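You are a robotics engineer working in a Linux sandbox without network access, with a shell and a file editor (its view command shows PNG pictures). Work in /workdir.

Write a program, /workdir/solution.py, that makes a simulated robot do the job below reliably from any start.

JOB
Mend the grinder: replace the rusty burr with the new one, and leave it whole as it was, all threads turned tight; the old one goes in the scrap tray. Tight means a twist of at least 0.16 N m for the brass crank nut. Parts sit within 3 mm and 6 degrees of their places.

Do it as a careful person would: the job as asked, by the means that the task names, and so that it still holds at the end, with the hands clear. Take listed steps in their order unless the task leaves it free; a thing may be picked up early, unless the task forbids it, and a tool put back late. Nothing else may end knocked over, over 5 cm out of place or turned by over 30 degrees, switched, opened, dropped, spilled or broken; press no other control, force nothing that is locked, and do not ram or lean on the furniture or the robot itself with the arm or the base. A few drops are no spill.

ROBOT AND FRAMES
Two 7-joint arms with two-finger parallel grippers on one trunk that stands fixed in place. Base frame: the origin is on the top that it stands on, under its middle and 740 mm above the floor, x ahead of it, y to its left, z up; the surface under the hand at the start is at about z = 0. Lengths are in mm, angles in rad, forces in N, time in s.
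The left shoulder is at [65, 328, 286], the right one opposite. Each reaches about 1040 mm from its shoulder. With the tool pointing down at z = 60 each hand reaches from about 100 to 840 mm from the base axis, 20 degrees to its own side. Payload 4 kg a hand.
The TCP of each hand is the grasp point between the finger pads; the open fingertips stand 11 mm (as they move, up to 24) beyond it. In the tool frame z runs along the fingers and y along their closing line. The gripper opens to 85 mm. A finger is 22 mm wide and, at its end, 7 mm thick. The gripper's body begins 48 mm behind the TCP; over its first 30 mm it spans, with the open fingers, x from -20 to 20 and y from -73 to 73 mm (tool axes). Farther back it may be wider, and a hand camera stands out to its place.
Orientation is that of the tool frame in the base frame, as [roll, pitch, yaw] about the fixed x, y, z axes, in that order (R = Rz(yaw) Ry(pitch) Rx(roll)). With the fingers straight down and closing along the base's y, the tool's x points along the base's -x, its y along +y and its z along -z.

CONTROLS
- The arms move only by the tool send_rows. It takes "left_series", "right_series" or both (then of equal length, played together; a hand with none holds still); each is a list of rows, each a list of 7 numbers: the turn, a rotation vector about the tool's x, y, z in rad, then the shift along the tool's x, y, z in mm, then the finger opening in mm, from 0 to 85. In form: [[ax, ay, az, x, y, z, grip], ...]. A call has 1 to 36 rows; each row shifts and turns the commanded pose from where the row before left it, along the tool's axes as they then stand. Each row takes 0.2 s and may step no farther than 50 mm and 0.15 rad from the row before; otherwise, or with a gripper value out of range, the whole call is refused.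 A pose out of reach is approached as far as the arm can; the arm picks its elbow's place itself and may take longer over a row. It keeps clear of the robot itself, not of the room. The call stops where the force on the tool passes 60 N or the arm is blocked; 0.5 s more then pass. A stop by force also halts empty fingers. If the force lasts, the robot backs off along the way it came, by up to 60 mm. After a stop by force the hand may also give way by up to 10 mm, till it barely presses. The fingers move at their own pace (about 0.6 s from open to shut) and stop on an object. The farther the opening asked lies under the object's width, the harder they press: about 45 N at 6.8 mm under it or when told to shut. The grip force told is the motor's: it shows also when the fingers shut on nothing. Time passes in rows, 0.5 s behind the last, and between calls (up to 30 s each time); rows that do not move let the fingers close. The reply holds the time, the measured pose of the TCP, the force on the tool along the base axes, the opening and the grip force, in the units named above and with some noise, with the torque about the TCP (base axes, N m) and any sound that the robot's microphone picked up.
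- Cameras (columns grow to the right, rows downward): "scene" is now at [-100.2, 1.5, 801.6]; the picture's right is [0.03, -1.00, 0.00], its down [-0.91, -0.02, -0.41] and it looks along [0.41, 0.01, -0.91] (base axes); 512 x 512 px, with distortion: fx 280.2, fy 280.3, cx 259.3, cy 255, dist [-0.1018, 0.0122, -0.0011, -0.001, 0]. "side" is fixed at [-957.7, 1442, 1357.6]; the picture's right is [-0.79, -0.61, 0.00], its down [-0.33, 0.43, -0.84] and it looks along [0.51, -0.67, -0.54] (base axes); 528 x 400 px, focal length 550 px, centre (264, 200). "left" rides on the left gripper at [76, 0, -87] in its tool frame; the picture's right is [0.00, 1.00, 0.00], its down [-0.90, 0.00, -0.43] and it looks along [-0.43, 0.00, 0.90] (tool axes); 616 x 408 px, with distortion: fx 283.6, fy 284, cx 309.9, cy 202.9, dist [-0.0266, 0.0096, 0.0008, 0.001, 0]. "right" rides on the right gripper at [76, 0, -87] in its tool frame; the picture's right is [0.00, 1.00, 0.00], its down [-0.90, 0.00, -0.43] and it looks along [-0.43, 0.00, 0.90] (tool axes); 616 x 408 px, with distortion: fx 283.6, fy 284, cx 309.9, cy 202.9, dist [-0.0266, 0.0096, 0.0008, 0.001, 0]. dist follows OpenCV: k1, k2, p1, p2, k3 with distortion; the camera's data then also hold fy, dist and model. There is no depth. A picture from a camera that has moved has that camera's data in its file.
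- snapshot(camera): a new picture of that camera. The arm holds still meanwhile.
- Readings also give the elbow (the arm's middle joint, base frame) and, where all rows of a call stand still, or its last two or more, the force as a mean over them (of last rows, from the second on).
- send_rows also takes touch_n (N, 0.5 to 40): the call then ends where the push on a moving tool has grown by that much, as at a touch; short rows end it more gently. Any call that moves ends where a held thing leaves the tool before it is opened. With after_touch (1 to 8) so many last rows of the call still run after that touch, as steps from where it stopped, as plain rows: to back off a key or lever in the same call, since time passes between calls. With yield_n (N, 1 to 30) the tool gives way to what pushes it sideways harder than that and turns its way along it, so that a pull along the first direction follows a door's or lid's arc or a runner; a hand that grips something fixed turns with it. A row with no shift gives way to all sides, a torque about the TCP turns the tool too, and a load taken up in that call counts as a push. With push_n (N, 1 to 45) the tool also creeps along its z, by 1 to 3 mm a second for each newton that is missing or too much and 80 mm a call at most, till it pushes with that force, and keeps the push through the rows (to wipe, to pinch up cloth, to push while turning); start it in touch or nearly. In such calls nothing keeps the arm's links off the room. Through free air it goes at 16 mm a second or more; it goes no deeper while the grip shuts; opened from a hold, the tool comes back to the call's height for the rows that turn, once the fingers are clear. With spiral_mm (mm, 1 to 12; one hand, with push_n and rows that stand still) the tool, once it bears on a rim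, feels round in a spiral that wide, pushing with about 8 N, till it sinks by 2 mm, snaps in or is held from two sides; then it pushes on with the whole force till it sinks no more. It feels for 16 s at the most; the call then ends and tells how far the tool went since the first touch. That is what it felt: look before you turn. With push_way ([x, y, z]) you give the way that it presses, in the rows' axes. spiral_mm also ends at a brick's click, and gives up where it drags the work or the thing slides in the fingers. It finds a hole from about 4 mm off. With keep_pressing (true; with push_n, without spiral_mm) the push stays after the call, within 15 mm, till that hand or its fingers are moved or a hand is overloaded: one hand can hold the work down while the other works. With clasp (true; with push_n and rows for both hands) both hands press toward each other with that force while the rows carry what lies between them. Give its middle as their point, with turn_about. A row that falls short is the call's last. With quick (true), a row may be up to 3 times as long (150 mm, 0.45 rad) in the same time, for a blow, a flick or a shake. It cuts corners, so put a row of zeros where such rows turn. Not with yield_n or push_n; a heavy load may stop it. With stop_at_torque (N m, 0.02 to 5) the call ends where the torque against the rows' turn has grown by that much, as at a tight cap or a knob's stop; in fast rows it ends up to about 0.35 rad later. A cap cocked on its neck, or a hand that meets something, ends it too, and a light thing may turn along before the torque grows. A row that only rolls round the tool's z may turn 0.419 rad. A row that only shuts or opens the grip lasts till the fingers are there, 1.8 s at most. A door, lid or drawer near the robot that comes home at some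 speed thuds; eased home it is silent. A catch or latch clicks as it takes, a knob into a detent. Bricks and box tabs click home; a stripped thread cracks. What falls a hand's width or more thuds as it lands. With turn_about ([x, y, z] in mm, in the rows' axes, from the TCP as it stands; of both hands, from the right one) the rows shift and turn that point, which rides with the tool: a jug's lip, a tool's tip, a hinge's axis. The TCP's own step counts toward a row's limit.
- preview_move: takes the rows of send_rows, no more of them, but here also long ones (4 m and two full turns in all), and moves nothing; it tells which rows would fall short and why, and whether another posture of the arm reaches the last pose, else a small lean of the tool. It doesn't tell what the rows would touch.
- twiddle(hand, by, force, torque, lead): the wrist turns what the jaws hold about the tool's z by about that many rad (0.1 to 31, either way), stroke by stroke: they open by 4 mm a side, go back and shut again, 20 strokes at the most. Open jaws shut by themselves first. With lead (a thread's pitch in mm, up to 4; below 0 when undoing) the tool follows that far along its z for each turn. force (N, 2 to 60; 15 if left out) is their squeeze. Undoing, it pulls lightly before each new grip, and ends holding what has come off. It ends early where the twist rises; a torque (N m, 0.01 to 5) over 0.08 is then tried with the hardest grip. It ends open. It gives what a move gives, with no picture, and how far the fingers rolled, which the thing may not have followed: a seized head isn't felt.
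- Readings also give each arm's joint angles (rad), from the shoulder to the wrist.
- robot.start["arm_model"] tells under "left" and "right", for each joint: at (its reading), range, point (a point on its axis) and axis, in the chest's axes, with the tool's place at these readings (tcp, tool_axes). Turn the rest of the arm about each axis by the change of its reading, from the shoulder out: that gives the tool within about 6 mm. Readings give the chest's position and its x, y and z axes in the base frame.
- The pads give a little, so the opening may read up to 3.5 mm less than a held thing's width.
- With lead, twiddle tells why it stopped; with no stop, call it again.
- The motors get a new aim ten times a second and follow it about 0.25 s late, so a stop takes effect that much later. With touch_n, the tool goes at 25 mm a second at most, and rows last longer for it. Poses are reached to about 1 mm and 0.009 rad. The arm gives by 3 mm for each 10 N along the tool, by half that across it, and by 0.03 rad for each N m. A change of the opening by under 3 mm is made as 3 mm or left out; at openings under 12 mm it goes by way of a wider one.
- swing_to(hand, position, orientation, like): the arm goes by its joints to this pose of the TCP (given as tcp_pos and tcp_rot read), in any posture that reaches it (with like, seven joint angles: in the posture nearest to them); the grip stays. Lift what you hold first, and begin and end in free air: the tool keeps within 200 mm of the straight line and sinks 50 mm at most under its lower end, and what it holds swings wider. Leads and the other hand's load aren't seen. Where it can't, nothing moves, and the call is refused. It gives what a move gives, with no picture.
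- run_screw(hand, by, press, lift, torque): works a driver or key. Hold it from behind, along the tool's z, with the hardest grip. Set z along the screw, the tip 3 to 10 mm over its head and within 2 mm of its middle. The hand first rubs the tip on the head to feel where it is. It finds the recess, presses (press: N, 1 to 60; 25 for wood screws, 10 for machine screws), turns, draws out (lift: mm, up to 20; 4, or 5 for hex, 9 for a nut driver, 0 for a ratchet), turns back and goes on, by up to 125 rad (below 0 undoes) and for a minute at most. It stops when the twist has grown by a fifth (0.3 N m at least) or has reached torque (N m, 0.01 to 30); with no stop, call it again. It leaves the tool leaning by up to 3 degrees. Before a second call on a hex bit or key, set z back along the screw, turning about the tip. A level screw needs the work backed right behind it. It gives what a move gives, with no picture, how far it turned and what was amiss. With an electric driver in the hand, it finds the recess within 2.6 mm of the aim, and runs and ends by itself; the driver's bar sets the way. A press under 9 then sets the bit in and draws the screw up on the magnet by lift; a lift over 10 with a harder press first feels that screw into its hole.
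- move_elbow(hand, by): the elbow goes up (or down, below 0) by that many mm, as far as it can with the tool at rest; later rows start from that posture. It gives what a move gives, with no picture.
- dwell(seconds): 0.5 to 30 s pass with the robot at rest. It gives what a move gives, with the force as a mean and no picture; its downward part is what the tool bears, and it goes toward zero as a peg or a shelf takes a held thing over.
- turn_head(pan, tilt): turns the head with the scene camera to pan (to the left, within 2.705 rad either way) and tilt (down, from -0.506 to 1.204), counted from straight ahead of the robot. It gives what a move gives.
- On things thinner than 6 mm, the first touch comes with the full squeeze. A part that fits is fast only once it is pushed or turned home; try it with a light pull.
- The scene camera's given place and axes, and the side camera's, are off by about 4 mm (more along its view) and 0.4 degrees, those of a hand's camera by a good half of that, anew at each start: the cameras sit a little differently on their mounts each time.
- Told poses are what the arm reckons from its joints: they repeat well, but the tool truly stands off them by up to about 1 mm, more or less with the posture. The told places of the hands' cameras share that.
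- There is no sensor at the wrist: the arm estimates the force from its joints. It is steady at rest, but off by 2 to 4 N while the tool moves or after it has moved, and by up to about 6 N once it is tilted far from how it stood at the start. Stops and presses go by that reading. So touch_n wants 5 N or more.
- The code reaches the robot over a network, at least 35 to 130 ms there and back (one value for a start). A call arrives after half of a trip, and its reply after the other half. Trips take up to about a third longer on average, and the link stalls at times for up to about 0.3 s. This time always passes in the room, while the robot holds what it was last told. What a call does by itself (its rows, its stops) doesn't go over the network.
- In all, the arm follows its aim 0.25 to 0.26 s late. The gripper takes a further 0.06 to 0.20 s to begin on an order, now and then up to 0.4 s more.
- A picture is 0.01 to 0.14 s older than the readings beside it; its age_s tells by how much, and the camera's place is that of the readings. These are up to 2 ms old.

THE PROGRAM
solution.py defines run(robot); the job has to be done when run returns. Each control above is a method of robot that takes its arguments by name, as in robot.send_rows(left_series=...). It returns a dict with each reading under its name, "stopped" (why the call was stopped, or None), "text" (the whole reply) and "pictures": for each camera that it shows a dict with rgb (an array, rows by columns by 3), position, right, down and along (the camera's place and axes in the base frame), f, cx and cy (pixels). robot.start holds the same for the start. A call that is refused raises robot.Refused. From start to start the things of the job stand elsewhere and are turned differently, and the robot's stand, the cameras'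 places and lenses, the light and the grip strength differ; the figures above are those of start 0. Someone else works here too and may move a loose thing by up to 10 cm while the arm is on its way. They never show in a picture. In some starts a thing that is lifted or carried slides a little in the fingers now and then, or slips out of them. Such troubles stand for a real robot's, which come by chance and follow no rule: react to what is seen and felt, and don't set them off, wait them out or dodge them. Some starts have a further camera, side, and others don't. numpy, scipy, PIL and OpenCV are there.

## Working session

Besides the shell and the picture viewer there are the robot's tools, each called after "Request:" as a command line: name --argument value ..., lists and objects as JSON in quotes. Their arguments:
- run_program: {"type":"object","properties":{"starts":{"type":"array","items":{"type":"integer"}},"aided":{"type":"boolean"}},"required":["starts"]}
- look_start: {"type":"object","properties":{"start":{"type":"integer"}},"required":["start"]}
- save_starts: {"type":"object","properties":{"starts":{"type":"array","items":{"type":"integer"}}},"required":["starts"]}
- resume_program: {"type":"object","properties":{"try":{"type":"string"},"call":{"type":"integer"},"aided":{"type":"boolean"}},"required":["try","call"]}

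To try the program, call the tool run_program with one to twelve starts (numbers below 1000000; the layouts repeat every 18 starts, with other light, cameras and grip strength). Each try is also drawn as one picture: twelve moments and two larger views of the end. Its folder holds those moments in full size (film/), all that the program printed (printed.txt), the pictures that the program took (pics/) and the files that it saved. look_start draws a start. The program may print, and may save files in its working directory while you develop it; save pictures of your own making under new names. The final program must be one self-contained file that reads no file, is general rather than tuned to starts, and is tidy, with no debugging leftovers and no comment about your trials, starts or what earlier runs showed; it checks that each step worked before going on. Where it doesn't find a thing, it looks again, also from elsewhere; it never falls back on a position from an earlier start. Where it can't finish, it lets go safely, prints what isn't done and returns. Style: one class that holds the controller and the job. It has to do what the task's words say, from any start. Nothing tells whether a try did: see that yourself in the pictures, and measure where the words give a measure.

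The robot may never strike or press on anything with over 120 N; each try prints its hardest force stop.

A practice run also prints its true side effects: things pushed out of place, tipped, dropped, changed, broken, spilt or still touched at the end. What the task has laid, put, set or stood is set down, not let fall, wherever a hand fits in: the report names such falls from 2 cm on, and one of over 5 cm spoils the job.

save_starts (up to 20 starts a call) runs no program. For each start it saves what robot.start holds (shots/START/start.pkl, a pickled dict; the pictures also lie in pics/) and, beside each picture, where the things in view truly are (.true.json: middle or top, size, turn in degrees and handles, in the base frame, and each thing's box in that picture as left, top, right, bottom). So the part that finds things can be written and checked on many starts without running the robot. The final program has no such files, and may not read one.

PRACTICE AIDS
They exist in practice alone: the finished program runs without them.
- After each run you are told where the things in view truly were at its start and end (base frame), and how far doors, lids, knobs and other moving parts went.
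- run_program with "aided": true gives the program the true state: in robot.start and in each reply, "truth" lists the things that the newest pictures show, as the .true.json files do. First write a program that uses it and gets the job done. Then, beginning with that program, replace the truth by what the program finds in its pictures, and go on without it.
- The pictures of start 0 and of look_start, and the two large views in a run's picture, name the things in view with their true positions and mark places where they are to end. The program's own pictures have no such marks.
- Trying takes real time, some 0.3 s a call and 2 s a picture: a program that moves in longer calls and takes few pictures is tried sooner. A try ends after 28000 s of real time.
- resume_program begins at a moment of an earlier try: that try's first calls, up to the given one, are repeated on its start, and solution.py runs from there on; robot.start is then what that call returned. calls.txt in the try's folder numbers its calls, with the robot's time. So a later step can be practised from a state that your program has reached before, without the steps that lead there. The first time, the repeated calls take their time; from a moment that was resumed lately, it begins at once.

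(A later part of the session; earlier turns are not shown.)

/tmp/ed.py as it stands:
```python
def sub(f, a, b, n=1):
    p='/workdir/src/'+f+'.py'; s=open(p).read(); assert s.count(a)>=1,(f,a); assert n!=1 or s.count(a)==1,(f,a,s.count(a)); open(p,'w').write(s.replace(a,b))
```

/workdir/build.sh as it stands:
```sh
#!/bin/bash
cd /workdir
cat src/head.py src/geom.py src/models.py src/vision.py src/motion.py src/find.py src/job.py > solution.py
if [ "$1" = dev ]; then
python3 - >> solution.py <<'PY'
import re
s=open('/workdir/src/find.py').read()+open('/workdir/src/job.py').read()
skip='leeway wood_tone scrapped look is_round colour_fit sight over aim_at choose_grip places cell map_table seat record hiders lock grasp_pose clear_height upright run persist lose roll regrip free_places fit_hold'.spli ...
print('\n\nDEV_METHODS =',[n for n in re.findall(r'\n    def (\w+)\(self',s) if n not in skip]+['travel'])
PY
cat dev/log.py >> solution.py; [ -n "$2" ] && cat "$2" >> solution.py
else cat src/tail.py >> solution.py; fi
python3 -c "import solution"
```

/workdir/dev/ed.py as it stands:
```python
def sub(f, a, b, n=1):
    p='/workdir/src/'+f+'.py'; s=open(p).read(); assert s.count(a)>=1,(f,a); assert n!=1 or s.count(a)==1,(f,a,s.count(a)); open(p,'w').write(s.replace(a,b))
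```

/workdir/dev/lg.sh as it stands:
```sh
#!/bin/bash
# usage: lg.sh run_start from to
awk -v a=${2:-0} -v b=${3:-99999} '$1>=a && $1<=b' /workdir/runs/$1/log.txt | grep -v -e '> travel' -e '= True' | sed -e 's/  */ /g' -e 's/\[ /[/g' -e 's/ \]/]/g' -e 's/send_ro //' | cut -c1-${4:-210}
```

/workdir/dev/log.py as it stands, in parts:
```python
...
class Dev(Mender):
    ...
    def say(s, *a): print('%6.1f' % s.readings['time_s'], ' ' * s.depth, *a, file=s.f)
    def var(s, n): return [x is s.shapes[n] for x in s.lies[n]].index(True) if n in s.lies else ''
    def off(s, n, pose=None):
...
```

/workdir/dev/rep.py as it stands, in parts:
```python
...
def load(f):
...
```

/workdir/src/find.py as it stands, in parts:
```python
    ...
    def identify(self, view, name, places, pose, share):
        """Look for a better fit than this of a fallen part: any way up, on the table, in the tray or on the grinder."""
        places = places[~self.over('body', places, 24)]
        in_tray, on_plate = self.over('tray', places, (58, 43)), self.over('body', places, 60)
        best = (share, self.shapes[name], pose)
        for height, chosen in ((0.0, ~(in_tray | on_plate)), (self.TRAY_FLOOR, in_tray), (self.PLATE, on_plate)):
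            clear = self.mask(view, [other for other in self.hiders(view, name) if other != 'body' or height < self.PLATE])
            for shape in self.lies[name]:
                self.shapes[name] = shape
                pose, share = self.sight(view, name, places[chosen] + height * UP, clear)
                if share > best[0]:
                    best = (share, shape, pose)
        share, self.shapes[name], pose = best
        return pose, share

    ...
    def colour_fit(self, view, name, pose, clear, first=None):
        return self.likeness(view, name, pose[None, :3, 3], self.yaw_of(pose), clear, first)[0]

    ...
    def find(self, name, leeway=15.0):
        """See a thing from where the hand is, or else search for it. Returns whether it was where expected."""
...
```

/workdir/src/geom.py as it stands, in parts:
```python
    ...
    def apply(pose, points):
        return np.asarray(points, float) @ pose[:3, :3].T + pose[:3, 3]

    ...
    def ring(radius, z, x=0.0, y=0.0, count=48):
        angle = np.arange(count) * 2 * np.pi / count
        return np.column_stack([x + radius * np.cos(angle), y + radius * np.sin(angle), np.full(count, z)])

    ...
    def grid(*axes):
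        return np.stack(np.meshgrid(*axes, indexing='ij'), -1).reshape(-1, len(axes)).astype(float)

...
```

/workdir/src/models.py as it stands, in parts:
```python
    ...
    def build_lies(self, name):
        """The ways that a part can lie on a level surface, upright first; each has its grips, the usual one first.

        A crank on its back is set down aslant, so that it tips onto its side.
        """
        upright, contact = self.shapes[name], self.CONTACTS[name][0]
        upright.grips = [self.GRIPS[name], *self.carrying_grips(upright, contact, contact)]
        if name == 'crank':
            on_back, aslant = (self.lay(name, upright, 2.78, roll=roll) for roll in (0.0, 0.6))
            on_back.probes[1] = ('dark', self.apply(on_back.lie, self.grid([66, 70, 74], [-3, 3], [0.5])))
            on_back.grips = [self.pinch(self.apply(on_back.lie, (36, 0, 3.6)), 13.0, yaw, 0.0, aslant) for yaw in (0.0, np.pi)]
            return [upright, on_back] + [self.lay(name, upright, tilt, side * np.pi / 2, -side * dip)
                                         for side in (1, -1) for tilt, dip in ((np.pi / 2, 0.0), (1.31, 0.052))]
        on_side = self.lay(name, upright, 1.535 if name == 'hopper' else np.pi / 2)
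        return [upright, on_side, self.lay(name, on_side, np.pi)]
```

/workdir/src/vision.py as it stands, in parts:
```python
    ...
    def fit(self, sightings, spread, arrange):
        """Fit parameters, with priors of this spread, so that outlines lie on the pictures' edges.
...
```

```bash
cd /workdir && cat > /tmp/b.py <<'EOF'
import pickle, numpy as np
R=pickle.load(open('/tmp/evi.pkl','rb'))
def ok(t,r): return abs(t-r[0])<17 and r[3]<8
for label,fn in (('share',lambda s,c:s),('soft',lambda s,c:s+0.3*min(c/0.5,1)),('soft2',lambda s,c:s+0.2*c),('soft3',lambda s,c:s+0.3*c),('soft4',lambda s,c:s+0.3*min(c/0.3,1))):
    out={}
    for f,n,t,res in R:
        if not any(abs(t-r[0])<17 for r in res): continue
        b=max(res,key=lambda r:fn(r[1],r[2])); out.setdefault(n,[]).append(ok(t,b))
    print(label,{n:'%d/%d'%(sum(v),len(v)) for n,v in out.items()})
for f,n,t,res in R:
    if not any(abs(t-r[0])<17 for r in res): continue
    b=max(res,key=lambda r:r[1]); b2=max(res,key=lambda r:r[1]+0.3*min(r[2]/0.5,1))
    if not ok(t,b) or not ok(t,b2): print(f[-21:-4],n,t,ok(t,b),ok(t,b2),' | '.join('%d %.2f %.2f %.0f'%r for r in res))
EOF
python3 /tmp/b.py
```

```text
share {'nut': '31/32', 'crank': '61/103', 'hopper': '34/35', 'old burr': '12/13', 'new burr': '11/11'}
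soft {'nut': '31/32', 'crank': '64/103', 'hopper': '34/35', 'old burr': '12/13', 'new burr': '11/11'}
soft2 {'nut': '31/32', 'crank': '59/103', 'hopper': '34/35', 'old burr': '12/13', 'new burr': '11/11'}
soft3 {'nut': '31/32', 'crank': '60/103', 'hopper': '34/35', 'old burr': '12/13', 'new burr': '11/11'}
soft4 {'nut': '31/32', 'crank': '63/103', 'hopper': '34/35', 'old burr': '12/13', 'new burr': '11/11'}
038_start54/v_022 crank 90 False False 0 0.25 0.03 50 | 159 0.00 0.00 69 | 90 0.37 0.03 62 | 75 0.31 0.11 55 | 90 0.26 0.06 62 | 75 0.29 0.00 60
038_start57/v_012 nut 90 False False 0 0.50 0.71 3 | 90 0.37 0.80 1 | 180 0.43 0.85 6
039_start72/v_027 crank 159 False False 0 0.91 0.00 7 | 159 0.00 0.00 44 | 90 0.42 0.00 5 | 75 0.41 0.04 12 | 90 0.29 0.00 15 | 75 0.15 0.00 18
039_start72/v_031 crank 159 False False 0 0.78 0.11 6 | 159 0.00 0.00 46 | 90 0.33 0.14 7 | 75 0.31 0.13 7 | 90 0.24 0.17 15 | 75 0.37 0.00 16
039_start72/v_035 crank 159 False False 0 0.72 0.00 8 | 159 0.00 0.00 45 | 90 0.36 0.04 5 | 75 0.46 0.03 11 | 90 0.30 0.05 6 | 75 0.30 0.05 6
039_start72/v_039 crank 159 False False 0 0.82 0.06 6 | 159 0.00 0.00 46 | 90 0.36 0.16 6 | 75 0.21 0.26 8 | 90 0.28 0.00 13 | 75 0.41 0.00 17
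039_start72/v_044 crank 159 False False 0 0.83 0.00 7 | 159 0.00 0.00 48 | 90 0.34 0.00 4 | 75 0.46 0.02 12 | 90 0.00 0.00 52 | 75 0.26 0.00 15
039_start72/v_047 crank 159 False False 0 0.79 0.11 5 | 159 0.00 0.00 80 | 90 0.37 0.00 10 | 75 0.33 0.09 19 | 90 0.28 0.09 2 | 75 0.37 0.00 12
039_start72/v_050 crank 159 False False 0 0.78 0.12 5 | 159 0.00 0.00 80 | 90 0.34 0.00 10 | 75 0.29 0.12 19 | 90 0.34 0.00 13 | 75 0.31 0.00 12
039_start72/v_053 crank 159 False False 0 0.76 0.07 5 | 159 0.00 0.00 80 | 90 0.31 0.00 10 | 75 0.32 0.11 19 | 90 0.35 0.00 13 | 75 0.35 0.00 12
039_start72/v_057 crank 159 False False 0 0.77 0.09 5 | 159 0.00 0.00 83 | 90 0.34 0.00 10 | 75 0.28 0.10 19 | 90 0.33 0.00 13 | 75 0.33 0.00 12
039_start72/v_060 crank 159 False False 0 0.48 0.12 6 | 159 0.00 0.00 80 | 90 0.23 0.06 14 | 75 0.33 0.00 19 | 90 0.26 0.16 3 | 75 0.36 0.00 13
039_start72/v_063 crank 159 False False 0 0.44 0.06 6 | 159 0.00 0.00 80 | 90 0.28 0.01 12 | 75 0.30 0.00 19 | 90 0.28 0.16 5 | 75 0.31 0.00 12
039_start72/v_066 crank 159 False False 0 0.46 0.12 6 | 159 0.00 0.00 83 | 90 0.20 0.00 11 | 75 0.32 0.00 19 | 90 0.26 0.17 3 | 75 0.25 0.00 11
039_start72/v_069 crank 159 False False 0 0.66 0.00 6 | 159 0.17 0.70 6 | 90 0.20 0.01 7 | 75 0.14 0.00 8 | 90 0.18 0.00 4 | 75 0.29 0.00 14
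039_start72/v_073 crank 159 False False 0 0.89 0.38 6 | 159 0.29 0.55 7 | 90 0.33 0.07 8 | 75 0.31 0.00 15 | 90 0.42 0.00 9 | 75 0.39 0.00 9
039_start72/v_077 crank 159 False False 0 0.89 0.38 6 | 159 0.30 0.47 4 | 90 0.31 0.06 8 | 75 0.42 0.00 19 | 90 0.45 0.10 9 | 75 0.39 0.13 9
039_start72/v_081 crank 159 False False 0 0.90 0.38 6 | 159 0.00 0.00 10 | 90 0.30 0.05 8 | 75 0.33 0.00 16 | 90 0.37 0.09 9 | 75 0.33 0.12 9
039_start72/v_084 crank 159 False False 0 0.83 0.14 5 | 159 0.22 0.64 5 | 90 0.27 0.01 5 | 75 0.19 0.03 4 | 90 0.31 0.43 9 | 75 0.39 0.00 13
039_start72/v_088 crank 159 False False 0 0.83 0.19 5 | 159 0.26 0.69 5 | 90 0.29 0.03 4 | 75 0.25 0.05 3 | 90 0.26 0.35 8 | 75 0.36 0.00 13
039_start72/v_092 crank 159 False False 0 0.81 0.17 5 | 159 0.29 0.61 5 | 90 0.25 0.00 5 | 75 0.30 0.06 3 | 90 0.30 0.39 8 | 75 0.36 0.00 13
039_start72/v_095 crank 159 False False 0 0.56 0.00 6 | 159 0.15 0.52 13 | 90 0.14 0.00 6 | 75 0.27 0.00 17 | 90 0.23 0.03 10 | 75 0.30 0.00 12
039_start72/v_099 crank 159 False False 0 0.48 0.00 6 | 159 0.18 0.40 16 | 90 0.16 0.00 22 | 75 0.28 0.00 19 | 90 0.19 0.00 8 | 75 0.30 0.00 12
039_start72/v_102 crank 159 False False 0 0.49 0.00 6 | 159 0.17 0.38 16 | 90 0.21 0.00 22 | 75 0.30 0.00 17 | 90 0.27 0.02 9 | 75 0.35 0.00 26
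039_start72/v_105 crank 159 False False 0 0.65 0.00 6 | 159 0.16 0.67 7 | 90 0.16 0.00 19 | 75 0.16 0.00 6 | 90 0.23 0.02 5 | 75 0.30 0.00 14
039_start72/v_109 crank 159 False False 0 0.87 0.29 6 | 159 0.30 0.60 7 | 90 0.33 0.04 8 | 75 0.32 0.00 19 | 90 0.50 0.00 9 | 75 0.47 0.00 9
039_start72/v_112 crank 159 False False 0 0.87 0.17 6 | 159 0.34 0.68 7 | 90 0.32 0.04 8 | 75 0.32 0.00 15 | 90 0.41 0.00 9 | 75 0.37 0.00 9
039_start72/v_116 crank 159 False False 0 0.85 0.38 6 | 159 0.31 0.46 6 | 90 0.32 0.35 13 | 75 0.28 0.00 18 | 90 0.44 0.03 9 | 75 0.42 0.00 9
039_start72/v_120 crank 159 False False 0 0.83 0.13 5 | 159 0.23 0.58 5 | 90 0.21 0.00 5 | 75 0.22 0.02 3 | 90 0.32 0.40 9 | 75 0.33 0.00 13
039_start72/v_123 crank 159 False False 0 0.82 0.17 5 | 159 0.30 0.73 5 | 90 0.27 0.00 8 | 75 0.22 0.01 4 | 90 0.35 0.07 7 | 75 0.37 0.00 13
039_start72/v_126 crank 159 False False 0 0.77 0.18 5 | 159 0.27 0.59 5 | 90 0.26 0.00 8 | 75 0.28 0.01 4 | 90 0.30 0.41 9 | 75 0.43 0.00 13
039_start72/v_129 crank 159 False False 0 0.54 0.00 5 | 159 0.17 0.33 18 | 90 0.14 0.00 15 | 75 0.19 0.00 12 | 90 0.26 0.03 10 | 75 0.32 0.00 13
039_start72/v_133 crank 159 False False 0 0.54 0.00 5 | 159 0.22 0.47 7 | 90 0.16 0.00 21 | 75 0.25 0.00 13 | 90 0.20 0.03 10 | 75 0.31 0.00 13
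039_start72/v_137 crank 159 False False 0 0.50 0.00 5 | 159 0.22 0.35 16 | 90 0.15 0.00 20 | 75 0.28 0.00 16 | 90 0.18 0.00 9 | 75 0.24 0.00 13
039_start72/v_150 crank 85 False True 0 0.35 0.17 17 | 159 0.21 0.30 5 | 90 0.34 0.07 13 | 75 0.29 0.17 16 | 90 0.44 0.00 15 | 75 0.32 0.26 4
039_start73/v_013 crank 75 False True 0 0.42 0.91 9 | 159 0.41 0.33 95 | 90 0.25 0.00 70 | 75 0.51 0.29 83 | 90 0.48 0.38 4 | 75 0.48 0.46 6
039_start74/v_025 crank 90 False False 0 0.00 0.00 14 | 159 0.00 0.00 77 | 90 0.32 0.00 17 | 75 0.26 0.00 16 | 90 0.57 0.02 8 | 75 0.59 0.02 9
039_start75/v_014 crank 75 False False 0 0.29 0.00 15 | 159 0.00 0.00 45 | 90 0.21 0.00 5 | 75 0.18 0.00 8 | 90 0.16 0.19 13 | 75 0.22 0.00 18
039_start75/v_034 old burr 180 False False 0 0.42 0.00 7 | 90 0.64 0.36 26 | 180 0.46 0.21 1
039_start79/v_019 crank 75 False False 0 0.35 0.00 21 | 159 0.53 0.61 110 | 90 0.52 0.40 2 | 75 0.46 0.92 2 | 90 0.25 0.28 11 | 75 0.20 0.05 61
039_start80/v_020 crank 0 False False 0 0.00 0.00 584 | 159 0.00 0.00 658 | 90 0.00 0.00 637 | 75 0.00 0.00 636 | 90 0.00 0.00 629 | 75 0.00 0.00 628
039_start81/v_020 crank 75 True False 0 0.59 0.13 18 | 159 0.23 0.00 50 | 90 0.29 0.00 68 | 75 0.60 0.00 1 | 90 0.22 0.00 64 | 75 0.26 0.00 12
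039_start81/v_092 hopper 88 False False 0 0.30 0.74 10 | 88 0.49 0.00 15 | 180 0.23 0.59 16
039_start82/v_062 crank 159 False True 0 0.54 0.00 4 | 159 0.35 0.42 3 | 90 0.20 0.00 11 | 75 0.20 0.00 11 | 90 0.21 0.04 16 | 75 0.35 0.00 12
043_start82/v_002 crank 159 False False 0 0.68 0.00 7 | 159 0.52 0.04 4 | 90 0.34 0.06 2 | 75 0.29 0.17 3 | 90 0.22 0.11 11 | 75 0.59 0.08 10
043_start82/v_005 crank 159 False True 0 0.62 0.00 4 | 159 0.37 0.42 3 | 90 0.22 0.00 7 | 75 0.21 0.00 8 | 90 0.24 0.23 8 | 75 0.35 0.00 12
```

```bash
cd /workdir && cat > /tmp/e5.py <<'EOF'
import sys; sys.path.insert(0,'/workdir/dev')
from ed import sub
sub('models', '48 if tilt < 2 else 1)', '48 if tilt < np.pi else 1)')
EOF
python3 /tmp/e5.py; time OMP_NUM_THREADS=1 python3 dev/evi.py "036 038 039 043" "crank" 2; python3 /tmp/b.py
```

```text
155
share {'crank': '118/155'}
soft {'crank': '133/155'}
soft2 {'crank': '134/155'}
soft3 {'crank': '133/155'}
soft4 {'crank': '131/155'}
039_start72/v_027 crank 159 False False 0 0.91 0.00 7 | 159 0.76 0.00 9 | 90 0.42 0.00 5 | 75 0.41 0.04 12 | 90 0.29 0.00 15 | 75 0.15 0.00 18
039_start72/v_030 crank 159 False False 0 0.00 0.00 12 | 159 0.79 0.00 8 | 90 0.00 0.00 25 | 75 0.00 0.00 23 | 90 0.00 0.00 47 | 75 0.00 0.00 49
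039_start72/v_033 crank 159 False False 0 0.00 0.00 20 | 159 0.83 0.00 9 | 90 0.00 0.00 55 | 75 0.00 0.00 53 | 90 0.00 0.00 46 | 75 0.00 0.00 37
039_start72/v_038 crank 159 False False 0 0.89 0.00 7 | 159 0.76 0.00 10 | 90 0.47 0.00 4 | 75 0.40 0.05 12 | 90 0.31 0.00 15 | 75 0.25 0.00 16
039_start72/v_041 crank 159 False False 0 0.85 0.00 7 | 159 0.79 0.00 9 | 90 0.39 0.00 4 | 75 0.43 0.04 12 | 90 0.29 0.00 8 | 75 0.28 0.00 14
039_start72/v_044 crank 159 False False 0 0.83 0.00 7 | 159 0.80 0.00 9 | 90 0.34 0.00 4 | 75 0.46 0.02 12 | 90 0.00 0.00 52 | 75 0.26 0.00 15
039_start72/v_069 crank 159 False True 0 0.66 0.00 6 | 159 0.54 0.98 3 | 90 0.20 0.01 7 | 75 0.14 0.00 8 | 90 0.18 0.00 4 | 75 0.29 0.00 14
039_start72/v_072 crank 159 False True 0 0.82 0.12 5 | 159 0.80 0.98 2 | 90 0.27 0.00 11 | 75 0.27 0.02 4 | 90 0.31 0.34 9 | 75 0.39 0.00 13
039_start72/v_077 crank 159 False False 0 0.89 0.38 6 | 159 0.78 1.00 2 | 90 0.31 0.06 8 | 75 0.42 0.00 19 | 90 0.45 0.10 9 | 75 0.39 0.13 9
039_start72/v_080 crank 159 False True 0 0.83 0.22 5 | 159 0.79 1.00 2 | 90 0.34 0.01 12 | 75 0.25 0.02 3 | 90 0.33 0.07 7 | 75 0.42 0.00 14
039_start72/v_084 crank 159 False True 0 0.83 0.14 5 | 159 0.80 1.00 2 | 90 0.27 0.01 5 | 75 0.19 0.03 4 | 90 0.31 0.43 9 | 75 0.39 0.00 13
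039_start72/v_089 crank 159 False False 0 0.87 0.38 6 | 159 0.79 1.00 3 | 90 0.34 0.05 8 | 75 0.31 0.00 19 | 90 0.40 0.02 9 | 75 0.37 0.00 9
039_start72/v_094 crank 159 False True 0 0.69 0.00 7 | 159 0.66 1.00 3 | 90 0.17 0.00 6 | 75 0.26 0.00 17 | 90 0.18 0.33 7 | 75 0.29 0.00 13
039_start72/v_097 crank 159 False True 0 0.83 0.07 6 | 159 0.80 1.00 3 | 90 0.28 0.01 4 | 75 0.26 0.05 4 | 90 0.30 0.41 8 | 75 0.37 0.00 13
039_start72/v_101 crank 159 False False 0 0.89 0.37 6 | 159 0.81 1.00 3 | 90 0.27 0.01 10 | 75 0.32 0.00 18 | 90 0.48 0.00 9 | 75 0.41 0.00 8
039_start72/v_105 crank 159 False True 0 0.65 0.00 6 | 159 0.64 1.00 3 | 90 0.16 0.00 19 | 75 0.16 0.00 6 | 90 0.23 0.02 5 | 75 0.30 0.00 14
039_start72/v_108 crank 159 False True 0 0.85 0.17 5 | 159 0.80 1.00 2 | 90 0.24 0.00 6 | 75 0.22 0.03 4 | 90 0.35 0.37 9 | 75 0.38 0.00 13
039_start72/v_112 crank 159 False True 0 0.87 0.17 6 | 159 0.83 1.00 2 | 90 0.32 0.04 8 | 75 0.32 0.00 15 | 90 0.41 0.00 9 | 75 0.37 0.00 9
039_start72/v_115 crank 159 False True 0 0.83 0.10 5 | 159 0.80 1.00 2 | 90 0.23 0.00 6 | 75 0.27 0.03 3 | 90 0.31 0.39 9 | 75 0.37 0.00 14
039_start72/v_120 crank 159 False True 0 0.83 0.13 5 | 159 0.80 1.00 2 | 90 0.21 0.00 5 | 75 0.22 0.02 3 | 90 0.32 0.40 9 | 75 0.33 0.00 13
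039_start72/v_124 crank 159 False False 0 0.91 0.37 6 | 159 0.78 1.00 3 | 90 0.33 0.05 8 | 75 0.34 0.00 15 | 90 0.47 0.02 9 | 75 0.42 0.00 9
039_start72/v_131 crank 159 False True 0 0.84 0.13 5 | 159 0.80 1.00 1 | 90 0.27 0.00 7 | 75 0.19 0.07 14 | 90 0.30 0.40 9 | 75 0.39 0.00 14
039_start72/v_136 crank 159 False True 0 0.84 0.38 5 | 159 0.76 1.00 2 | 90 0.32 0.03 8 | 75 0.35 0.00 14 | 90 0.46 0.03 10 | 75 0.44 0.00 9
039_start72/v_138 crank 159 False True 0 0.82 0.12 5 | 159 0.80 1.00 1 | 90 0.21 0.01 15 | 75 0.20 0.02 3 | 90 0.41 0.04 7 | 75 0.41 0.00 14
039_start73/v_013 crank 75 False True 0 0.42 0.91 9 | 159 0.31 0.87 86 | 90 0.25 0.00 70 | 75 0.51 0.29 83 | 90 0.48 0.38 4 | 75 0.48 0.46 6
039_start75/v_014 crank 75 False False 0 0.29 0.00 15 | 159 0.27 0.00 15 | 90 0.21 0.00 5 | 75 0.18 0.00 8 | 90 0.16 0.19 13 | 75 0.22 0.00 18
039_start79/v_019 crank 75 False False 0 0.35 0.00 21 | 159 0.54 0.85 5 | 90 0.52 0.40 2 | 75 0.46 0.92 2 | 90 0.25 0.28 11 | 75 0.20 0.05 61
039_start79/v_023 crank 75 False False 0 0.00 0.00 9 | 159 0.18 0.00 9 | 90 0.00 0.00 13 | 75 0.00 0.00 13 | 90 0.27 0.00 6 | 75 0.32 0.00 8
039_start79/v_029 crank 75 False False 0 0.00 0.00 8 | 159 0.18 0.00 11 | 90 0.00 0.00 13 | 75 0.00 0.00 12 | 90 0.29 0.00 7 | 75 0.29 0.00 9
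039_start79/v_041 crank 75 False False 0 0.00 0.00 11 | 159 0.18 0.09 10 | 90 0.00 0.00 11 | 75 0.00 0.00 8 | 90 0.28 0.00 7 | 75 0.28 0.00 9
039_start79/v_047 crank 75 False False 0 0.00 0.00 10 | 159 0.46 0.00 7 | 90 0.00 0.00 10 | 75 0.00 0.00 12 | 90 0.26 0.00 8 | 75 0.32 0.00 9
039_start79/v_053 crank 75 False False 0 0.00 0.00 10 | 159 0.45 0.00 8 | 90 0.00 0.00 12 | 75 0.00 0.00 6 | 90 0.28 0.00 9 | 75 0.30 0.00 8
039_start80/v_019 crank 0 False False 0 0.00 0.00 49 | 159 0.00 0.00 658 | 90 0.00 0.00 8 | 75 0.00 0.00 9 | 90 0.00 0.00 74 | 75 0.00 0.00 73
039_start81/v_020 crank 75 True False 0 0.59 0.13 18 | 159 0.55 0.52 18 | 90 0.29 0.00 68 | 75 0.60 0.00 1 | 90 0.22 0.00 64 | 75 0.26 0.00 12
039_start82/v_062 crank 159 False False 0 0.54 0.00 4 | 159 0.38 0.76 14 | 90 0.20 0.00 11 | 75 0.20 0.00 11 | 90 0.21 0.04 16 | 75 0.35 0.00 12
043_start82/v_001 crank 159 False True 0 0.59 0.00 6 | 159 0.54 0.14 6 | 90 0.35 0.03 5 | 75 0.32 0.00 5 | 90 0.41 0.04 11 | 75 0.55 0.03 12
043_start82/v_003 crank 159 False False 0 0.52 0.00 4 | 159 0.35 0.78 15 | 90 0.24 0.01 4 | 75 0.25 0.00 10 | 90 0.25 0.04 16 | 75 0.35 0.00 12
043_start82/v_005 crank 159 False False 0 0.62 0.00 4 | 159 0.40 0.78 14 | 90 0.22 0.00 7 | 75 0.21 0.00 8 | 90 0.24 0.23 8 | 75 0.35 0.00 12
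real	1m45.716s
user	3m24.660s
sys	0m2.880s
```

```bash
cd /workdir && cat > /tmp/e6.py <<'EOF'
import sys; sys.path.insert(0,'/workdir/dev')
from ed import sub
sub('models', '''            on_back.probes[1] = ('dark', self.apply(on_back.lie, self.grid([66, 70, 74], [-3, 3], [0.5])))
''', '''            on_back.probes[1:2] = [('dark', self.apply(on_back.lie, points))
                                   for points in (self.grid([70, 75], [-3, 3], [0.5]), self.ring(9, 0.5, count=8))]
''')
sub('find', '''        best = (share, self.shapes[name], pose)
''', '''        fits = [(share, self.shapes[name], pose, self.colour_fit(view, name, pose, view.clear))]
''')
sub('find', '''                if share > best[0]:
                    best = (share, shape, pose)
        share, self.shapes[name], pose = best
''', '''                fits.append((share, shape, pose, self.colour_fit(view, name, pose, clear)))
        share, self.shapes[name], pose, _ = max(fits, key=lambda fit: fit[0] + 0.25 * fit[3] * (fit[0] > 0.45))
''')
EOF
python3 /tmp/e6.py; OMP_NUM_THREADS=1 python3 dev/evi.py "043" "crank" 1; python3 - <<'EOF'
import pickle
for f,n,t,res in pickle.load(open('/tmp/evi.pkl','rb')): print(f[-21:-4],' | '.join('%d %.2f %.2f %.0f'%r for r in res))
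EOF
sed -n '/def identify/,/def colour_fit/p' src/find.py; ./build.sh dev /tmp/x2.py
```

```text
6
043_start82/v_001 0 0.59 0.00 6 | 159 0.79 0.07 2 | 90 0.35 0.03 5 | 75 0.32 0.00 5 | 90 0.41 0.04 11 | 75 0.55 0.03 12
043_start82/v_002 0 0.68 0.00 7 | 159 0.74 0.06 2 | 90 0.34 0.06 2 | 75 0.29 0.17 3 | 90 0.22 0.11 11 | 75 0.59 0.08 10
043_start82/v_003 0 0.52 0.00 4 | 159 0.73 0.17 2 | 90 0.24 0.01 4 | 75 0.25 0.00 10 | 90 0.25 0.04 16 | 75 0.35 0.00 12
043_start82/v_004 0 0.42 0.10 2 | 159 0.61 0.67 2 | 90 0.18 0.00 8 | 75 0.16 0.00 4 | 90 0.22 0.00 30 | 75 0.29 0.00 12
043_start82/v_005 0 0.62 0.00 4 | 159 0.45 0.36 3 | 90 0.22 0.00 7 | 75 0.21 0.00 8 | 90 0.24 0.23 8 | 75 0.35 0.00 12
043_start82/v_006 0 0.55 0.00 4 | 159 0.64 0.65 2 | 90 0.14 0.00 2 | 75 0.24 0.00 19 | 90 0.26 0.00 28 | 75 0.29 0.00 20
    def identify(self, view, name, places, pose, share):
        """Look for a better fit than this of a fallen part: any way up, on the table, in the tray or on the grinder."""
        places = places[~self.over('body', places, 24)]
        in_tray, on_plate = self.over('tray', places, (58, 43)), self.over('body', places, 60)
        fits = [(share, self.shapes[name], pose, self.colour_fit(view, name, pose, view.clear))]
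        for height, chosen in ((0.0, ~(in_tray | on_plate)), (self.TRAY_FLOOR, in_tray), (self.PLATE, on_plate)):
            clear = self.mask(view, [other for other in self.hiders(view, name) if other != 'body' or height < self.PLATE])
            for shape in self.lies[name]:
                self.shapes[name] = shape
                pose, share = self.sight(view, name, places[chosen] + height * UP, clear)
                fits.append((share, shape, pose, self.colour_fit(view, name, pose, clear)))
        share, self.shapes[name], pose, _ = max(fits, key=lambda fit: fit[0] + 0.25 * fit[3] * (fit[0] > 0.45))
        return pose, share

    def locate(self, view, name, reach=140.0):
        """Find the grinder, or a loose thing, within reach of where it was. Returns whether it was seen."""
        clear = self.mask(view, self.hiders(view, name))
        places = self.places(7 if name in ('body', 'tray') else 4)
        pose, share = None, 0.0
        if name in self.at:
            places = places[norm(places[:, :2] - self.at[name][:2, 3], axis=1) < reach]
            pose, share = self.lock(view, name, [self.at[name]], 4, clear)
        if name == self.fallen:
            pose, share = self.identify(view, name, places, pose, share)
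        elif share < 0.8:
            pose, share = max((pose, share), self.sight(view, name, places, clear), key=lambda fit: fit[1])
        if share > 0.5:
            self.record(name, pose)
        return share > 0.5

    def colour_fit(self, view, name, pose, clear, first=None):
```

Request:
resume_program --try "039_start82" --call 396 --aided true

```text
start 82: the program ran to its end; ended at 989 s after 143 calls; force stops 0; side effects: sm crank was dropped, not set down; sm hopper was dropped, not set down; sm burr was dropped, not set down; picture: runs/046_start82/film.png
truly, at the start (base frame, mm): spice grinder body middle [694.0, -185.0, 86.0], turned -12.0 degrees; new burr middle [532.0, -42.0, 11.0], turned -3.0 degrees; copper hopper middle [694.0, -185.0, 105.0], turned -12.0 degrees; grinder crank middle [731.0, -193.0, 162.0], turned -12.0 degrees; brass crank nut middle [694.0, -185.0, 166.0], turned -12.0 degrees; scrap tray top [915.0, -80.0, 4.0], turned -22.0 degrees
truly, at the end (base frame, mm): spice grinder body middle [694.0, -185.0, 86.0], turned -12.0 degrees; copper hopper middle [694.0, -185.0, 105.0], turned 163.0 degrees; grinder crank middle [556.0, 67.0, 10.0], turned 180.0 degrees; brass crank nut middle [511.0, -210.0, 8.0], turned 116.0 degrees; rusty burr middle [920.0, -75.0, 15.0], turned 47.0 degrees; scrap tray top [915.0, -80.0, 4.0], turned -22.0 degrees; scrap tray middle [915.0, -80.0, 11.0], turned -22.0 degrees; spice grinder leaflet middle [966.0, 141.0, 133.0], turned -7.0 degrees
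Setback: the crank has slipped out of the fingers.
EXC ValueError('True is not in list')
crank [556.0, 67.0, 10.0] y180.0 t143
```

```bash
cd /workdir && sed -i 's/def var(s, n): return \[x is s.shapes\[n\] for x in s.lies\[n\]\].index(True) if n in s.lies else/def var(s, n): return ([x is s.shapes[n] for x in s.lies[n]] + [True]).index(True) % len(s.lies[n]) if n in s.lies else/' dev/log.py; dev/lg.sh 046_start82 0 9999 170 | grep -e IDENT -e GRIP -e '!!' -e 'fit_hold' -e '#.*est-true' | head -70
```

```text
 689.1 IDENT crank 0.80 variant 1 est-true [-1.2 -1.3 1.] tilt 159
 695.5 IDENT crank 0.75 variant 1 est-true [-0.9 -1.5 1.] tilt 159
 708.9 IDENT crank 0.70 variant 1 est-true [-0.9 -2.2 0.9] tilt 159
 714.7 IDENT crank 0.45 variant 1 est-true [-0.6 -1.8 0.7] tilt 159
 722.1 IDENT crank 0.79 variant 1 est-true [-1. -1.4 0.9] tilt 159
 728.5 IDENT crank 0.77 variant 1 est-true [-0.5 -1.8 0.9] tilt 159
 744.0 IDENT crank 0.70 variant 1 est-true [-1. -1.7 0.8] tilt 159
 753.1 IDENT crank 0.48 variant 1 est-true [-0.5 -1.7 0.7] tilt 159
 760.6 IDENT crank 0.78 variant 1 est-true [-0.8 -0.7 0.9] tilt 159
 767.0 IDENT crank 0.76 variant 1 est-true [-0.4 -1.8 0.8] tilt 159
 782.6 IDENT crank 0.71 variant 1 est-true [-0.9 -2.2 0.7] tilt 159
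 789.5 IDENT crank 0.47 variant 1 est-true [-0.5 -1.9 0.5] tilt 159
 796.9 IDENT crank 0.79 variant 1 est-true [-0.9 -1.1 0.7] tilt 159
 803.5 IDENT crank 0.76 variant 1 est-true [-0.8 -1.8 0.7] tilt 159
 823.6 !! MOVED grinder crank [390.0, 44.0, 9.0] -> [389.0, 42.0, 9.0] 165.0 161
 823.6 GRIP 0.0 3.14 13.0
 825.2 #53 7 [394.3 40.6 102.] w 4.9 F [-0.2 -0.6 -1.6] q [0.9 0.7 0. 1.6 -0. 0.9 -1.1] ez 615 est-true [-30.2 12.2 63.7] tilt 159 stopped in row 6 (right hand): the held
 825.2 !! RAISED Setback the crank has slipped out of the fingers
 837.0 IDENT crank 0.79 variant 1 est-true [-0.7 -0.8 1.] tilt 159
 843.5 IDENT crank 0.73 variant 1 est-true [-0.3 -1.8 1.] tilt 159
 860.7 IDENT crank 0.70 variant 1 est-true [-0.7 -2. 0.9] tilt 159
 866.8 IDENT crank 0.47 variant 1 est-true [-0.1 -1.9 0.8] tilt 159
 874.5 IDENT crank 0.81 variant 1 est-true [-0.4 -1.3 1.] tilt 159
 880.7 IDENT crank 0.78 variant 1 est-true [-0.7 -1.6 1.] tilt 159
 892.4 IDENT crank 0.68 variant 1 est-true [-0.4 -1.8 0.8] tilt 159
 901.9 IDENT crank 0.45 variant 1 est-true [0. -1.7 0.7] tilt 159
 909.6 IDENT crank 0.80 variant 1 est-true [-0.6 -1.3 0.9] tilt 159
 915.8 IDENT crank 0.77 variant 1 est-true [-0.8 -1.3 0.8] tilt 159
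 927.6 IDENT crank 0.70 variant 1 est-true [-0.4 -2.1 0.7] tilt 159
 933.6 IDENT crank 0.47 variant 1 est-true [-0.2 -1.7 0.8] tilt 159
 941.2 IDENT crank 0.80 variant 1 est-true [-0.5 -1.3 0.8] tilt 159
 947.3 IDENT crank 0.76 variant 1 est-true [-0.5 -1.4 1.] tilt 159
 972.6 !! MOVED grinder crank [419.0, 30.0, 9.0] -> [419.0, 28.0, 9.0] 169.0 161
 972.6 GRIP 0.0 3.14 13.0
 974.6 #110 7 [423.6 26.7 119.3] w 13.3 F [0. 0.3 -1.9] q [0.8 0.7 0. 1.6 -0. 0.9 -1.] ez 618 est-true [0.3 0.7 1.7] tilt 160 
 977.6 #111 9 [557.6 49.1 120.1] w 13.3 F [-0.1 -0.7 -0.9] q [0.1 0.8 -0.5 1.6 -0.4 0.5 -0.3] ez 581 est-true [-0.6 -0.1 1.5] tilt 143 
 979.6 #112 4 12 [556.9 49.2 85.7] w 13.3 F [0.9 -0.5 -0.2] q [0.1 0.9 -0.5 1.6 -0.4 0.4 -0.3] ez 561 est-true [-0.4 0. 1.1] tilt 143 
 981.8 #113 4 8 [557.4 48.9 49.8] w 12.8 F [0. 0.4 -1.] q [0.1 0.9 -0.5 1.6 -0.4 0.3 -0.2] ez 535 est-true [-1.1 -0.3 2.2] tilt 143 
 984.5 #114 11 6 [557.9 48.6 35.4] w 12.8 F [0.5 -0.1 1.3] q [0.1 1. -0.5 1.6 -0.4 0.3 -0.2] ez 524 est-true [-0.6 -0.6 1.8] tilt 142 stopped in row 11 (right hand): the 
 989.2 !! EXC Traceback (most recent call last):
```

```bash
cd /workdir && cat > /tmp/e7.py <<'EOF'
import sys; sys.path.insert(0,'/workdir/dev')
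from ed import sub
sub('job', '''                if on_grinder or unsure or self.find(name, 2.5):
''', '''                if on_grinder or self.grip is not self.GRIPS[name] or self.find(name, 2.5):
''')
EOF
python3 /tmp/e7.py; ./build.sh dev /tmp/x2.py
```

```text
(no output)
```

Request:
resume_program --try "039_start82" --call 396 --aided true

```text
start 82: the program ran to its end; ended at 888 s after 191 calls; force stops 0; side effects: sm crank is still touched; sm crank was dropped, not set down; sm hopper was dropped, not set down; sm burr was dropped, not set down; picture: runs/047_start82/film.png
truly, at the start (base frame, mm): spice grinder body middle [694.0, -185.0, 86.0], turned -12.0 degrees; new burr middle [532.0, -42.0, 11.0], turned -3.0 degrees; copper hopper middle [694.0, -185.0, 105.0], turned -12.0 degrees; grinder crank middle [731.0, -193.0, 162.0], turned -12.0 degrees; brass crank nut middle [694.0, -185.0, 166.0], turned -12.0 degrees; scrap tray top [915.0, -80.0, 4.0], turned -22.0 degrees
truly, at the end (base frame, mm): spice grinder body middle [694.0, -185.0, 86.0], turned -12.0 degrees; copper hopper middle [694.0, -185.0, 105.0], turned 163.0 degrees; grinder crank middle [601.0, 100.0, 186.0], turned -150.0 degrees; brass crank nut middle [511.0, -210.0, 8.0], turned 116.0 degrees; rusty burr middle [920.0, -75.0, 15.0], turned 47.0 degrees; scrap tray top [915.0, -80.0, 4.0], turned -22.0 degrees; spice grinder leaflet middle [966.0, 141.0, 133.0], turned -7.0 degrees; scrap tray middle [915.0, -80.0, 11.0], turned -22.0 degrees
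Setback: the arm finds no way to its aim.
Setback: the arm finds no way to its aim.
Setback: the arm finds no way to its aim.
Setback: the arm finds no way to its aim.
Setback: the arm finds no way to its aim.
Setback: the arm finds no way to its aim.
Setback: the arm finds no way to its aim.
Setback: the arm finds no way to its aim.
Setback: the arm finds no way to its aim.
Setback: the arm finds no way to its aim.
EXC Failed('the arm finds no way to its aim')
crank [601.0, 100.0, 186.0] y-150.0 t0
```

```bash
cd /workdir && dev/lg.sh 047_start82 0 9999 220 | grep -e IDENT -e GRIP -e '!!' -e 'fit_hold' -e '#.*est-true' -e unreach | head -64
```

```text
 689.1 IDENT crank 0.79 variant 1 est-true [-1. -1.2 1.] tilt 159
 695.5 IDENT crank 0.73 variant 1 est-true [-0.8 -1.6 1.] tilt 159
 708.7 IDENT crank 0.70 variant 1 est-true [-0.9 -1.8 0.8] tilt 159
 717.8 !! MOVED grinder crank [390.0, 44.0, 9.0] -> [389.0, 42.0, 9.0] 165.0 161
 717.8 GRIP 0.0 0.0 13.0
 719.9 #14 7 [394.5 41.1 119.1] w 12.8 F [-0.3 0.3 -1.6] q [0.5 0.7 -0.6 1.6 0.5 1. 1.7] ez 602 est-true [-0.1 -0.3 -0.3] tilt 161 
 724.3 #15 16 [437.9 -58.4 119.7] w 12.8 F [-0.5 0.2 -0.1] q [1.2 0.6 0.3 1.9 0.7 0.7 -0.5] ez 626 est-true [0.3 0.2 0.6] tilt 141 
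 726.3 #16 4 12 [437.5 -59.1 86.2] w 12.8 F [-1.6 -1.8 -0.6] q [1.2 0.7 0.3 1.9 0.7 0.6 -0.6] ez 607 est-true [-0.2 0.5 0.] tilt 141 
 728.4 #17 4 8 [437.5 -58.5 49.9] w 12.8 F [-0.3 -0.8 -0.8] q [1.2 0.8 0.3 1.9 0.8 0.6 -0.6] ez 583 est-true [-0.3 0.1 0.7] tilt 142 
 731.2 #18 11 6 [437.9 -58.7 34.2] w 12.8 F [-1.7 -0.4 0.4] q [1.2 0.8 0.3 1.9 0.8 0.5 -0.7] ez 572 est-true [0.1 0.8 -0.1] tilt 142 stopped in row 11 (right hand): the force on the tool changed by as much as was asked; 
 735.9 IDENT crank 0.45 variant 0 est-true [1.4 3.6 2.2] tilt 143
 740.9 IDENT crank 0.73 variant 0 est-true [0.2 0.5 2.2] tilt 143
 746.6 IDENT crank 0.73 variant 1 est-true [-10.1 4.3 -0.] tilt 143
 758.7 IDENT crank 0.55 variant 1 est-true [-9.2 3.4 -0.2] tilt 143
 770.4 GRIP 0.0 0.0 13.0
 772.4 #37 7 [444.1 -65.1 119.3] w 15.1 F [0.1 -0.7 -2.3] q [0.6 0.6 0.1 1.7 -0.1 0.8 0.7] ez 637 est-true [-9.2 3.3 0.1] tilt 141 
 775.2 #38 8 [437.4 -58.8 119.1] w 15.1 F [-0.1 -1.3 -0.6] q [1.4 0.7 0.6 1.9 0.4 0.6 -0.2] ez 614 est-true [-7.6 4.1 -6.1] tilt 107 
 777.1 #39 4 12 [438.3 -59.5 86.7] w 15.1 F [-0.6 -0.9 -0.6] q [1.4 0.7 0.6 1.9 0.4 0.5 -0.3] ez 594 est-true [-7.7 3.4 -5.6] tilt 108 
 779.2 #40 4 8 [438. -58.7 50.] w 15.1 F [-0.2 -1.6 -0.3] q [1.4 0.8 0.6 2. 0.4 0.4 -0.3] ez 567 est-true [-8. 4.2 -5.3] tilt 107 
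 782.0 #41 11 6 [438.4 -58.8 34.4] w 15.1 F [-0.7 -1.5 -0.4] q [1.4 0.9 0.6 2. 0.4 0.4 -0.3] ez 554 est-true [-7.6 3.9 -5.8] tilt 107 stopped in row 11 (right hand): the force on the tool changed by as much as was asked;
 783.1 !! MOVED grinder crank [463.0, -66.0, 16.0] -> [458.0, -62.0, 14.0] 70.0 77
 786.5 IDENT crank 0.57 variant 4 est-true [-1.4 -0. -2.] tilt 75
 795.9 IDENT crank 0.74 variant 5 est-true [-0.7 -0.2 0.6] tilt 75
 799.1 IDENT crank 0.73 variant 5 est-true [-0.5 -0.2 0.6] tilt 75
 808.6 GRIP -0.6 0.0 24.0
 810.6 #56 7 [481.1 -31.9 108.9] w 24.1 F [-0.1 2.7 -1.5] q [0.5 1. 0.2 1.1 -0.6 1.6 -0.5] ez 510 est-true [24.7 68.2 -0.1] tilt 75 
 819.0 #57 36 [573. 69.1 107.9] w 24.1 F [0.8 1.2 -0.8] q [0.2 1.2 -0.4 0.9 -0.4 1.3 1.8] ez 459 est-true [-63. -35.5 4.3] tilt 2 
 820.2 #58 2 [576. 71.1 108.3] w 24.1 F [-0.4 1.5 -1.1] q [0.2 1.2 -0.4 0.8 -0.3 1.3 1.8] ez 455 est-true [-60.9 -38.9 -0.2] tilt 1 
 821.8 #59 3 12 [575.9 71.5 85.1] w 24.1 F [0.8 1. -0.2] q [0.2 1.2 -0.4 0.9 -0.3 1.3 1.9] ez 443 est-true [-61. -39.4 0.6] tilt 1 
 824.0 #60 4 8 [576.2 71.3 50.4] w 24.1 F [0.7 1.3 0.] q [0.2 1.2 -0.4 0.9 -0.3 1.2 1.9] ez 424 est-true [-60.6 -38.8 0.7] tilt 1 
 826.8 #61 12 6 [576.4 70.7 36.8] w 24.1 F [1.5 1.3 0.8] q [0.2 1.3 -0.4 0.9 -0.3 1.2 1.9] ez 415 est-true [-60.4 -39.3 0.2] tilt 1 stopped in row 11 (right hand): the force on the tool changed by as much as was asked; t
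 831.4 IDENT crank 0.16 variant 0 est-true [-61.6 -34.3 0.] tilt 0
 836.3 IDENT crank 0.80 variant 0 est-true [0. 1. 0.] tilt 0
 840.6 IDENT crank 0.79 variant 0 est-true [0. 1. 0.1] tilt 0
 849.6 IDENT crank 0.60 variant 0 est-true [0.2 0.9 0.4] tilt 0
 856.4 IDENT crank 0.61 variant 0 est-true [0.6 0.8 0.8] tilt 0
 862.5 #80 4 [610.4 105.1 70.1] w 13.3 F [-0.1 0.6 -1.6] q [0.7 1.2 0.1 0.6 -0.1 1.4 -0.1] ez 437 est-true [0.2 0.7 0.9] tilt 0 
 862.5 fit_hold share 0.59 [25.3 -0.7 24.2] tilt 0.0 est-true [-0.1 1.3 0.9] tilt 0
 862.5 fit_hold share 0.79 [24.6 -0.7 26.5] tilt 1.5 est-true [-0.3 1.2 -0.5] tilt 0
 862.5 ! unreachable [610.5 105.1 222.2] [718.3 -189.1 222.2] z [-0.0, 0.0, -1.0] 20 row 1 (row 1: joint 4 at its end (1 is at the shoulder); short by 18.0 mm and 0.0 rad; another posture of the arm reaches the last 
 862.5 ! unreachable [610.5 105.1 240.] [718.3 -189.1 222.2] z [-0.0, 0.0, -1.0] 20 row 1, 2, 3 (row 1: joint 4 at its end (1 is at the shoulder); short by 36.0 mm and 0.0 rad; another posture of the arm reaches the
 862.5 ! unreachable [610.5 105.1 270.] [718.3 -189.1 222.2] z [-0.0, 0.0, -1.0] 20 row 1, 2, 3, 4, 5, 6 (row 1: joint 4 at its end (1 is at the shoulder); short by 68.0 mm and 0.0 rad; another posture of the arm re
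 862.5 !! RAISED NoWay the arm finds no way to its aim
 862.5 ! unreachable [610.4 105.1 240.] [610.4 105.1 240.] z [0.0, -0.0, -1.0] 2 row 1, 2 (row 1: joint 4 at its end (1 is at the shoulder); short by 36.0 mm and 0.0 rad; no clear posture reaches the last pose fr
 869.8 #82 15 15 [610.7 105.1 189.3] w 12.8 F [0.7 1.4 -2.2] q [0.7 1.2 0.1 0.1 -0.1 1.8 -0.1] ez 427 est-true [0.2 1.3 1.1] tilt 0 
 869.8 ! unreachable [610.5 105.1 222.2] [718.3 -189.1 222.2] z [-0.0, 0.0, -1.0] 20 row 1 (row 1: joint 4 at its end (1 is at the shoulder); short by 19.0 mm and 0.0 rad; another posture of the arm reaches the last 
 869.8 ! unreachable [610.5 105.1 240.] [718.3 -189.1 222.2] z [-0.0, 0.0, -1.0] 20 row 1, 2, 3 (row 1: joint 4 at its end (1 is at the shoulder); short by 37.0 mm and 0.0 rad; another posture of the arm reaches the
 869.8 ! unreachable [610.5 105.1 270.] [718.3 -189.1 222.2] z [-0.0, 0.0, -1.0] 20 row 1, 2, 3, 4, 5, 6 (row 1: joint 4 at its end (1 is at the shoulder); short by 67.0 mm and 0.0 rad; another posture of the arm re
 869.8 !! RAISED NoWay the arm finds no way to its aim
 869.8 ! unreachable [610.7 105.1 240.] [610.7 105.1 240.] z [-0.0, -0.0, -1.0] 2 row 1, 2 (row 1: joint 4 at its end (1 is at the shoulder); short by 37.0 mm and 0.0 rad; no clear posture reaches the last pose fr
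 872.0 #83 1 15 [611. 105.8 191.2] w 12.8 F [-0.1 1.3 -1.6] q [0.7 1.2 0.1 0.1 -0.1 1.8 -0.1] ez 426 est-true [0.5 1. 1.] tilt 0 
 872.0 ! unreachable [610.9 105.5 222.2] [718.3 -189.1 222.2] z [-0.0, 0.0, -1.0] 20 row 1 (row 1: joint 4 at its end (1 is at the shoulder); short by 19.0 mm and 0.0 rad; another posture of the arm reaches the last 
 872.0 ! unreachable [610.9 105.5 240.] [718.3 -189.1 222.2] z [-0.0, 0.0, -1.0] 20 row 1 (row 1: joint 4 at its end (1 is at the shoulder); short by 37.0 mm and 0.0 rad; another posture of the arm reaches the last 
 872.0 ! unreachable [610.9 105.5 270.] [718.3 -189.1 222.2] z [-0.0, 0.0, -1.0] 20 row 1, 2, 3, 4, 5, 6 (row 1: joint 4 at its end (1 is at the shoulder); short by 67.0 mm and 0.0 rad; another posture of the arm re
 872.0 !! RAISED NoWay the arm finds no way to its aim
 872.0 ! unreachable [611. 105.8 240.] [611. 105.8 240.] z [0.0, -0.0, -1.0] 2 row 1 (row 1: joint 4 at its end (1 is at the shoulder); short by 37.0 mm and 0.0 rad; no clear posture reaches the last pose from 
 874.2 #84 1 15 [610.8 105.7 191.] w 12.8 F [0.2 1. -1.2] q [0.7 1.2 0.1 0.1 -0.1 1.8 -0.1] ez 426 est-true [0.3 0.9 0.8] tilt 0 
 874.2 ! unreachable [610.9 105.8 222.2] [718.3 -189.1 222.2] z [-0.0, 0.0, -1.0] 20 row 1 (row 1: joint 4 at its end (1 is at the shoulder); short by 19.0 mm and 0.0 rad; another posture of the arm reaches the last 
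 874.2 ! unreachable [610.9 105.8 240.] [718.3 -189.1 222.2] z [-0.0, 0.0, -1.0] 20 row 1 (row 1: joint 4 at its end (1 is at the shoulder); short by 37.0 mm and 0.0 rad; another posture of the arm reaches the last 
 874.2 ! unreachable [610.9 105.8 270.] [718.3 -189.1 222.2] z [-0.0, 0.0, -1.0] 20 row 1, 2, 3, 4, 5 (row 1: joint 4 at its end (1 is at the shoulder); short by 67.0 mm and 0.0 rad; another posture of the arm reach
 874.2 !! RAISED NoWay the arm finds no way to its aim
 874.2 ! unreachable [610.8 105.7 240.] [610.8 105.7 240.] z [0.0, -0.0, -1.0] 2 row 1 (row 1: joint 4 at its end (1 is at the shoulder); short by 37.0 mm and 0.0 rad; no clear posture reaches the last pose from 
 876.4 #85 1 15 [610.8 105.7 191.1] w 12.8 F [0. 1.1 -1.3] q [0.7 1.2 0.1 0.1 -0.1 1.8 -0.1] ez 426 est-true [0.3 0.9 0.9] tilt 0 
 876.4 ! unreachable [610.8 105.7 222.2] [718.3 -189.1 222.2] z [-0.0, 0.0, -1.0] 20 row 1 (row 1: joint 4 at its end (1 is at the shoulder); short by 19.0 mm and 0.0 rad; another posture of the arm reaches the last 
```

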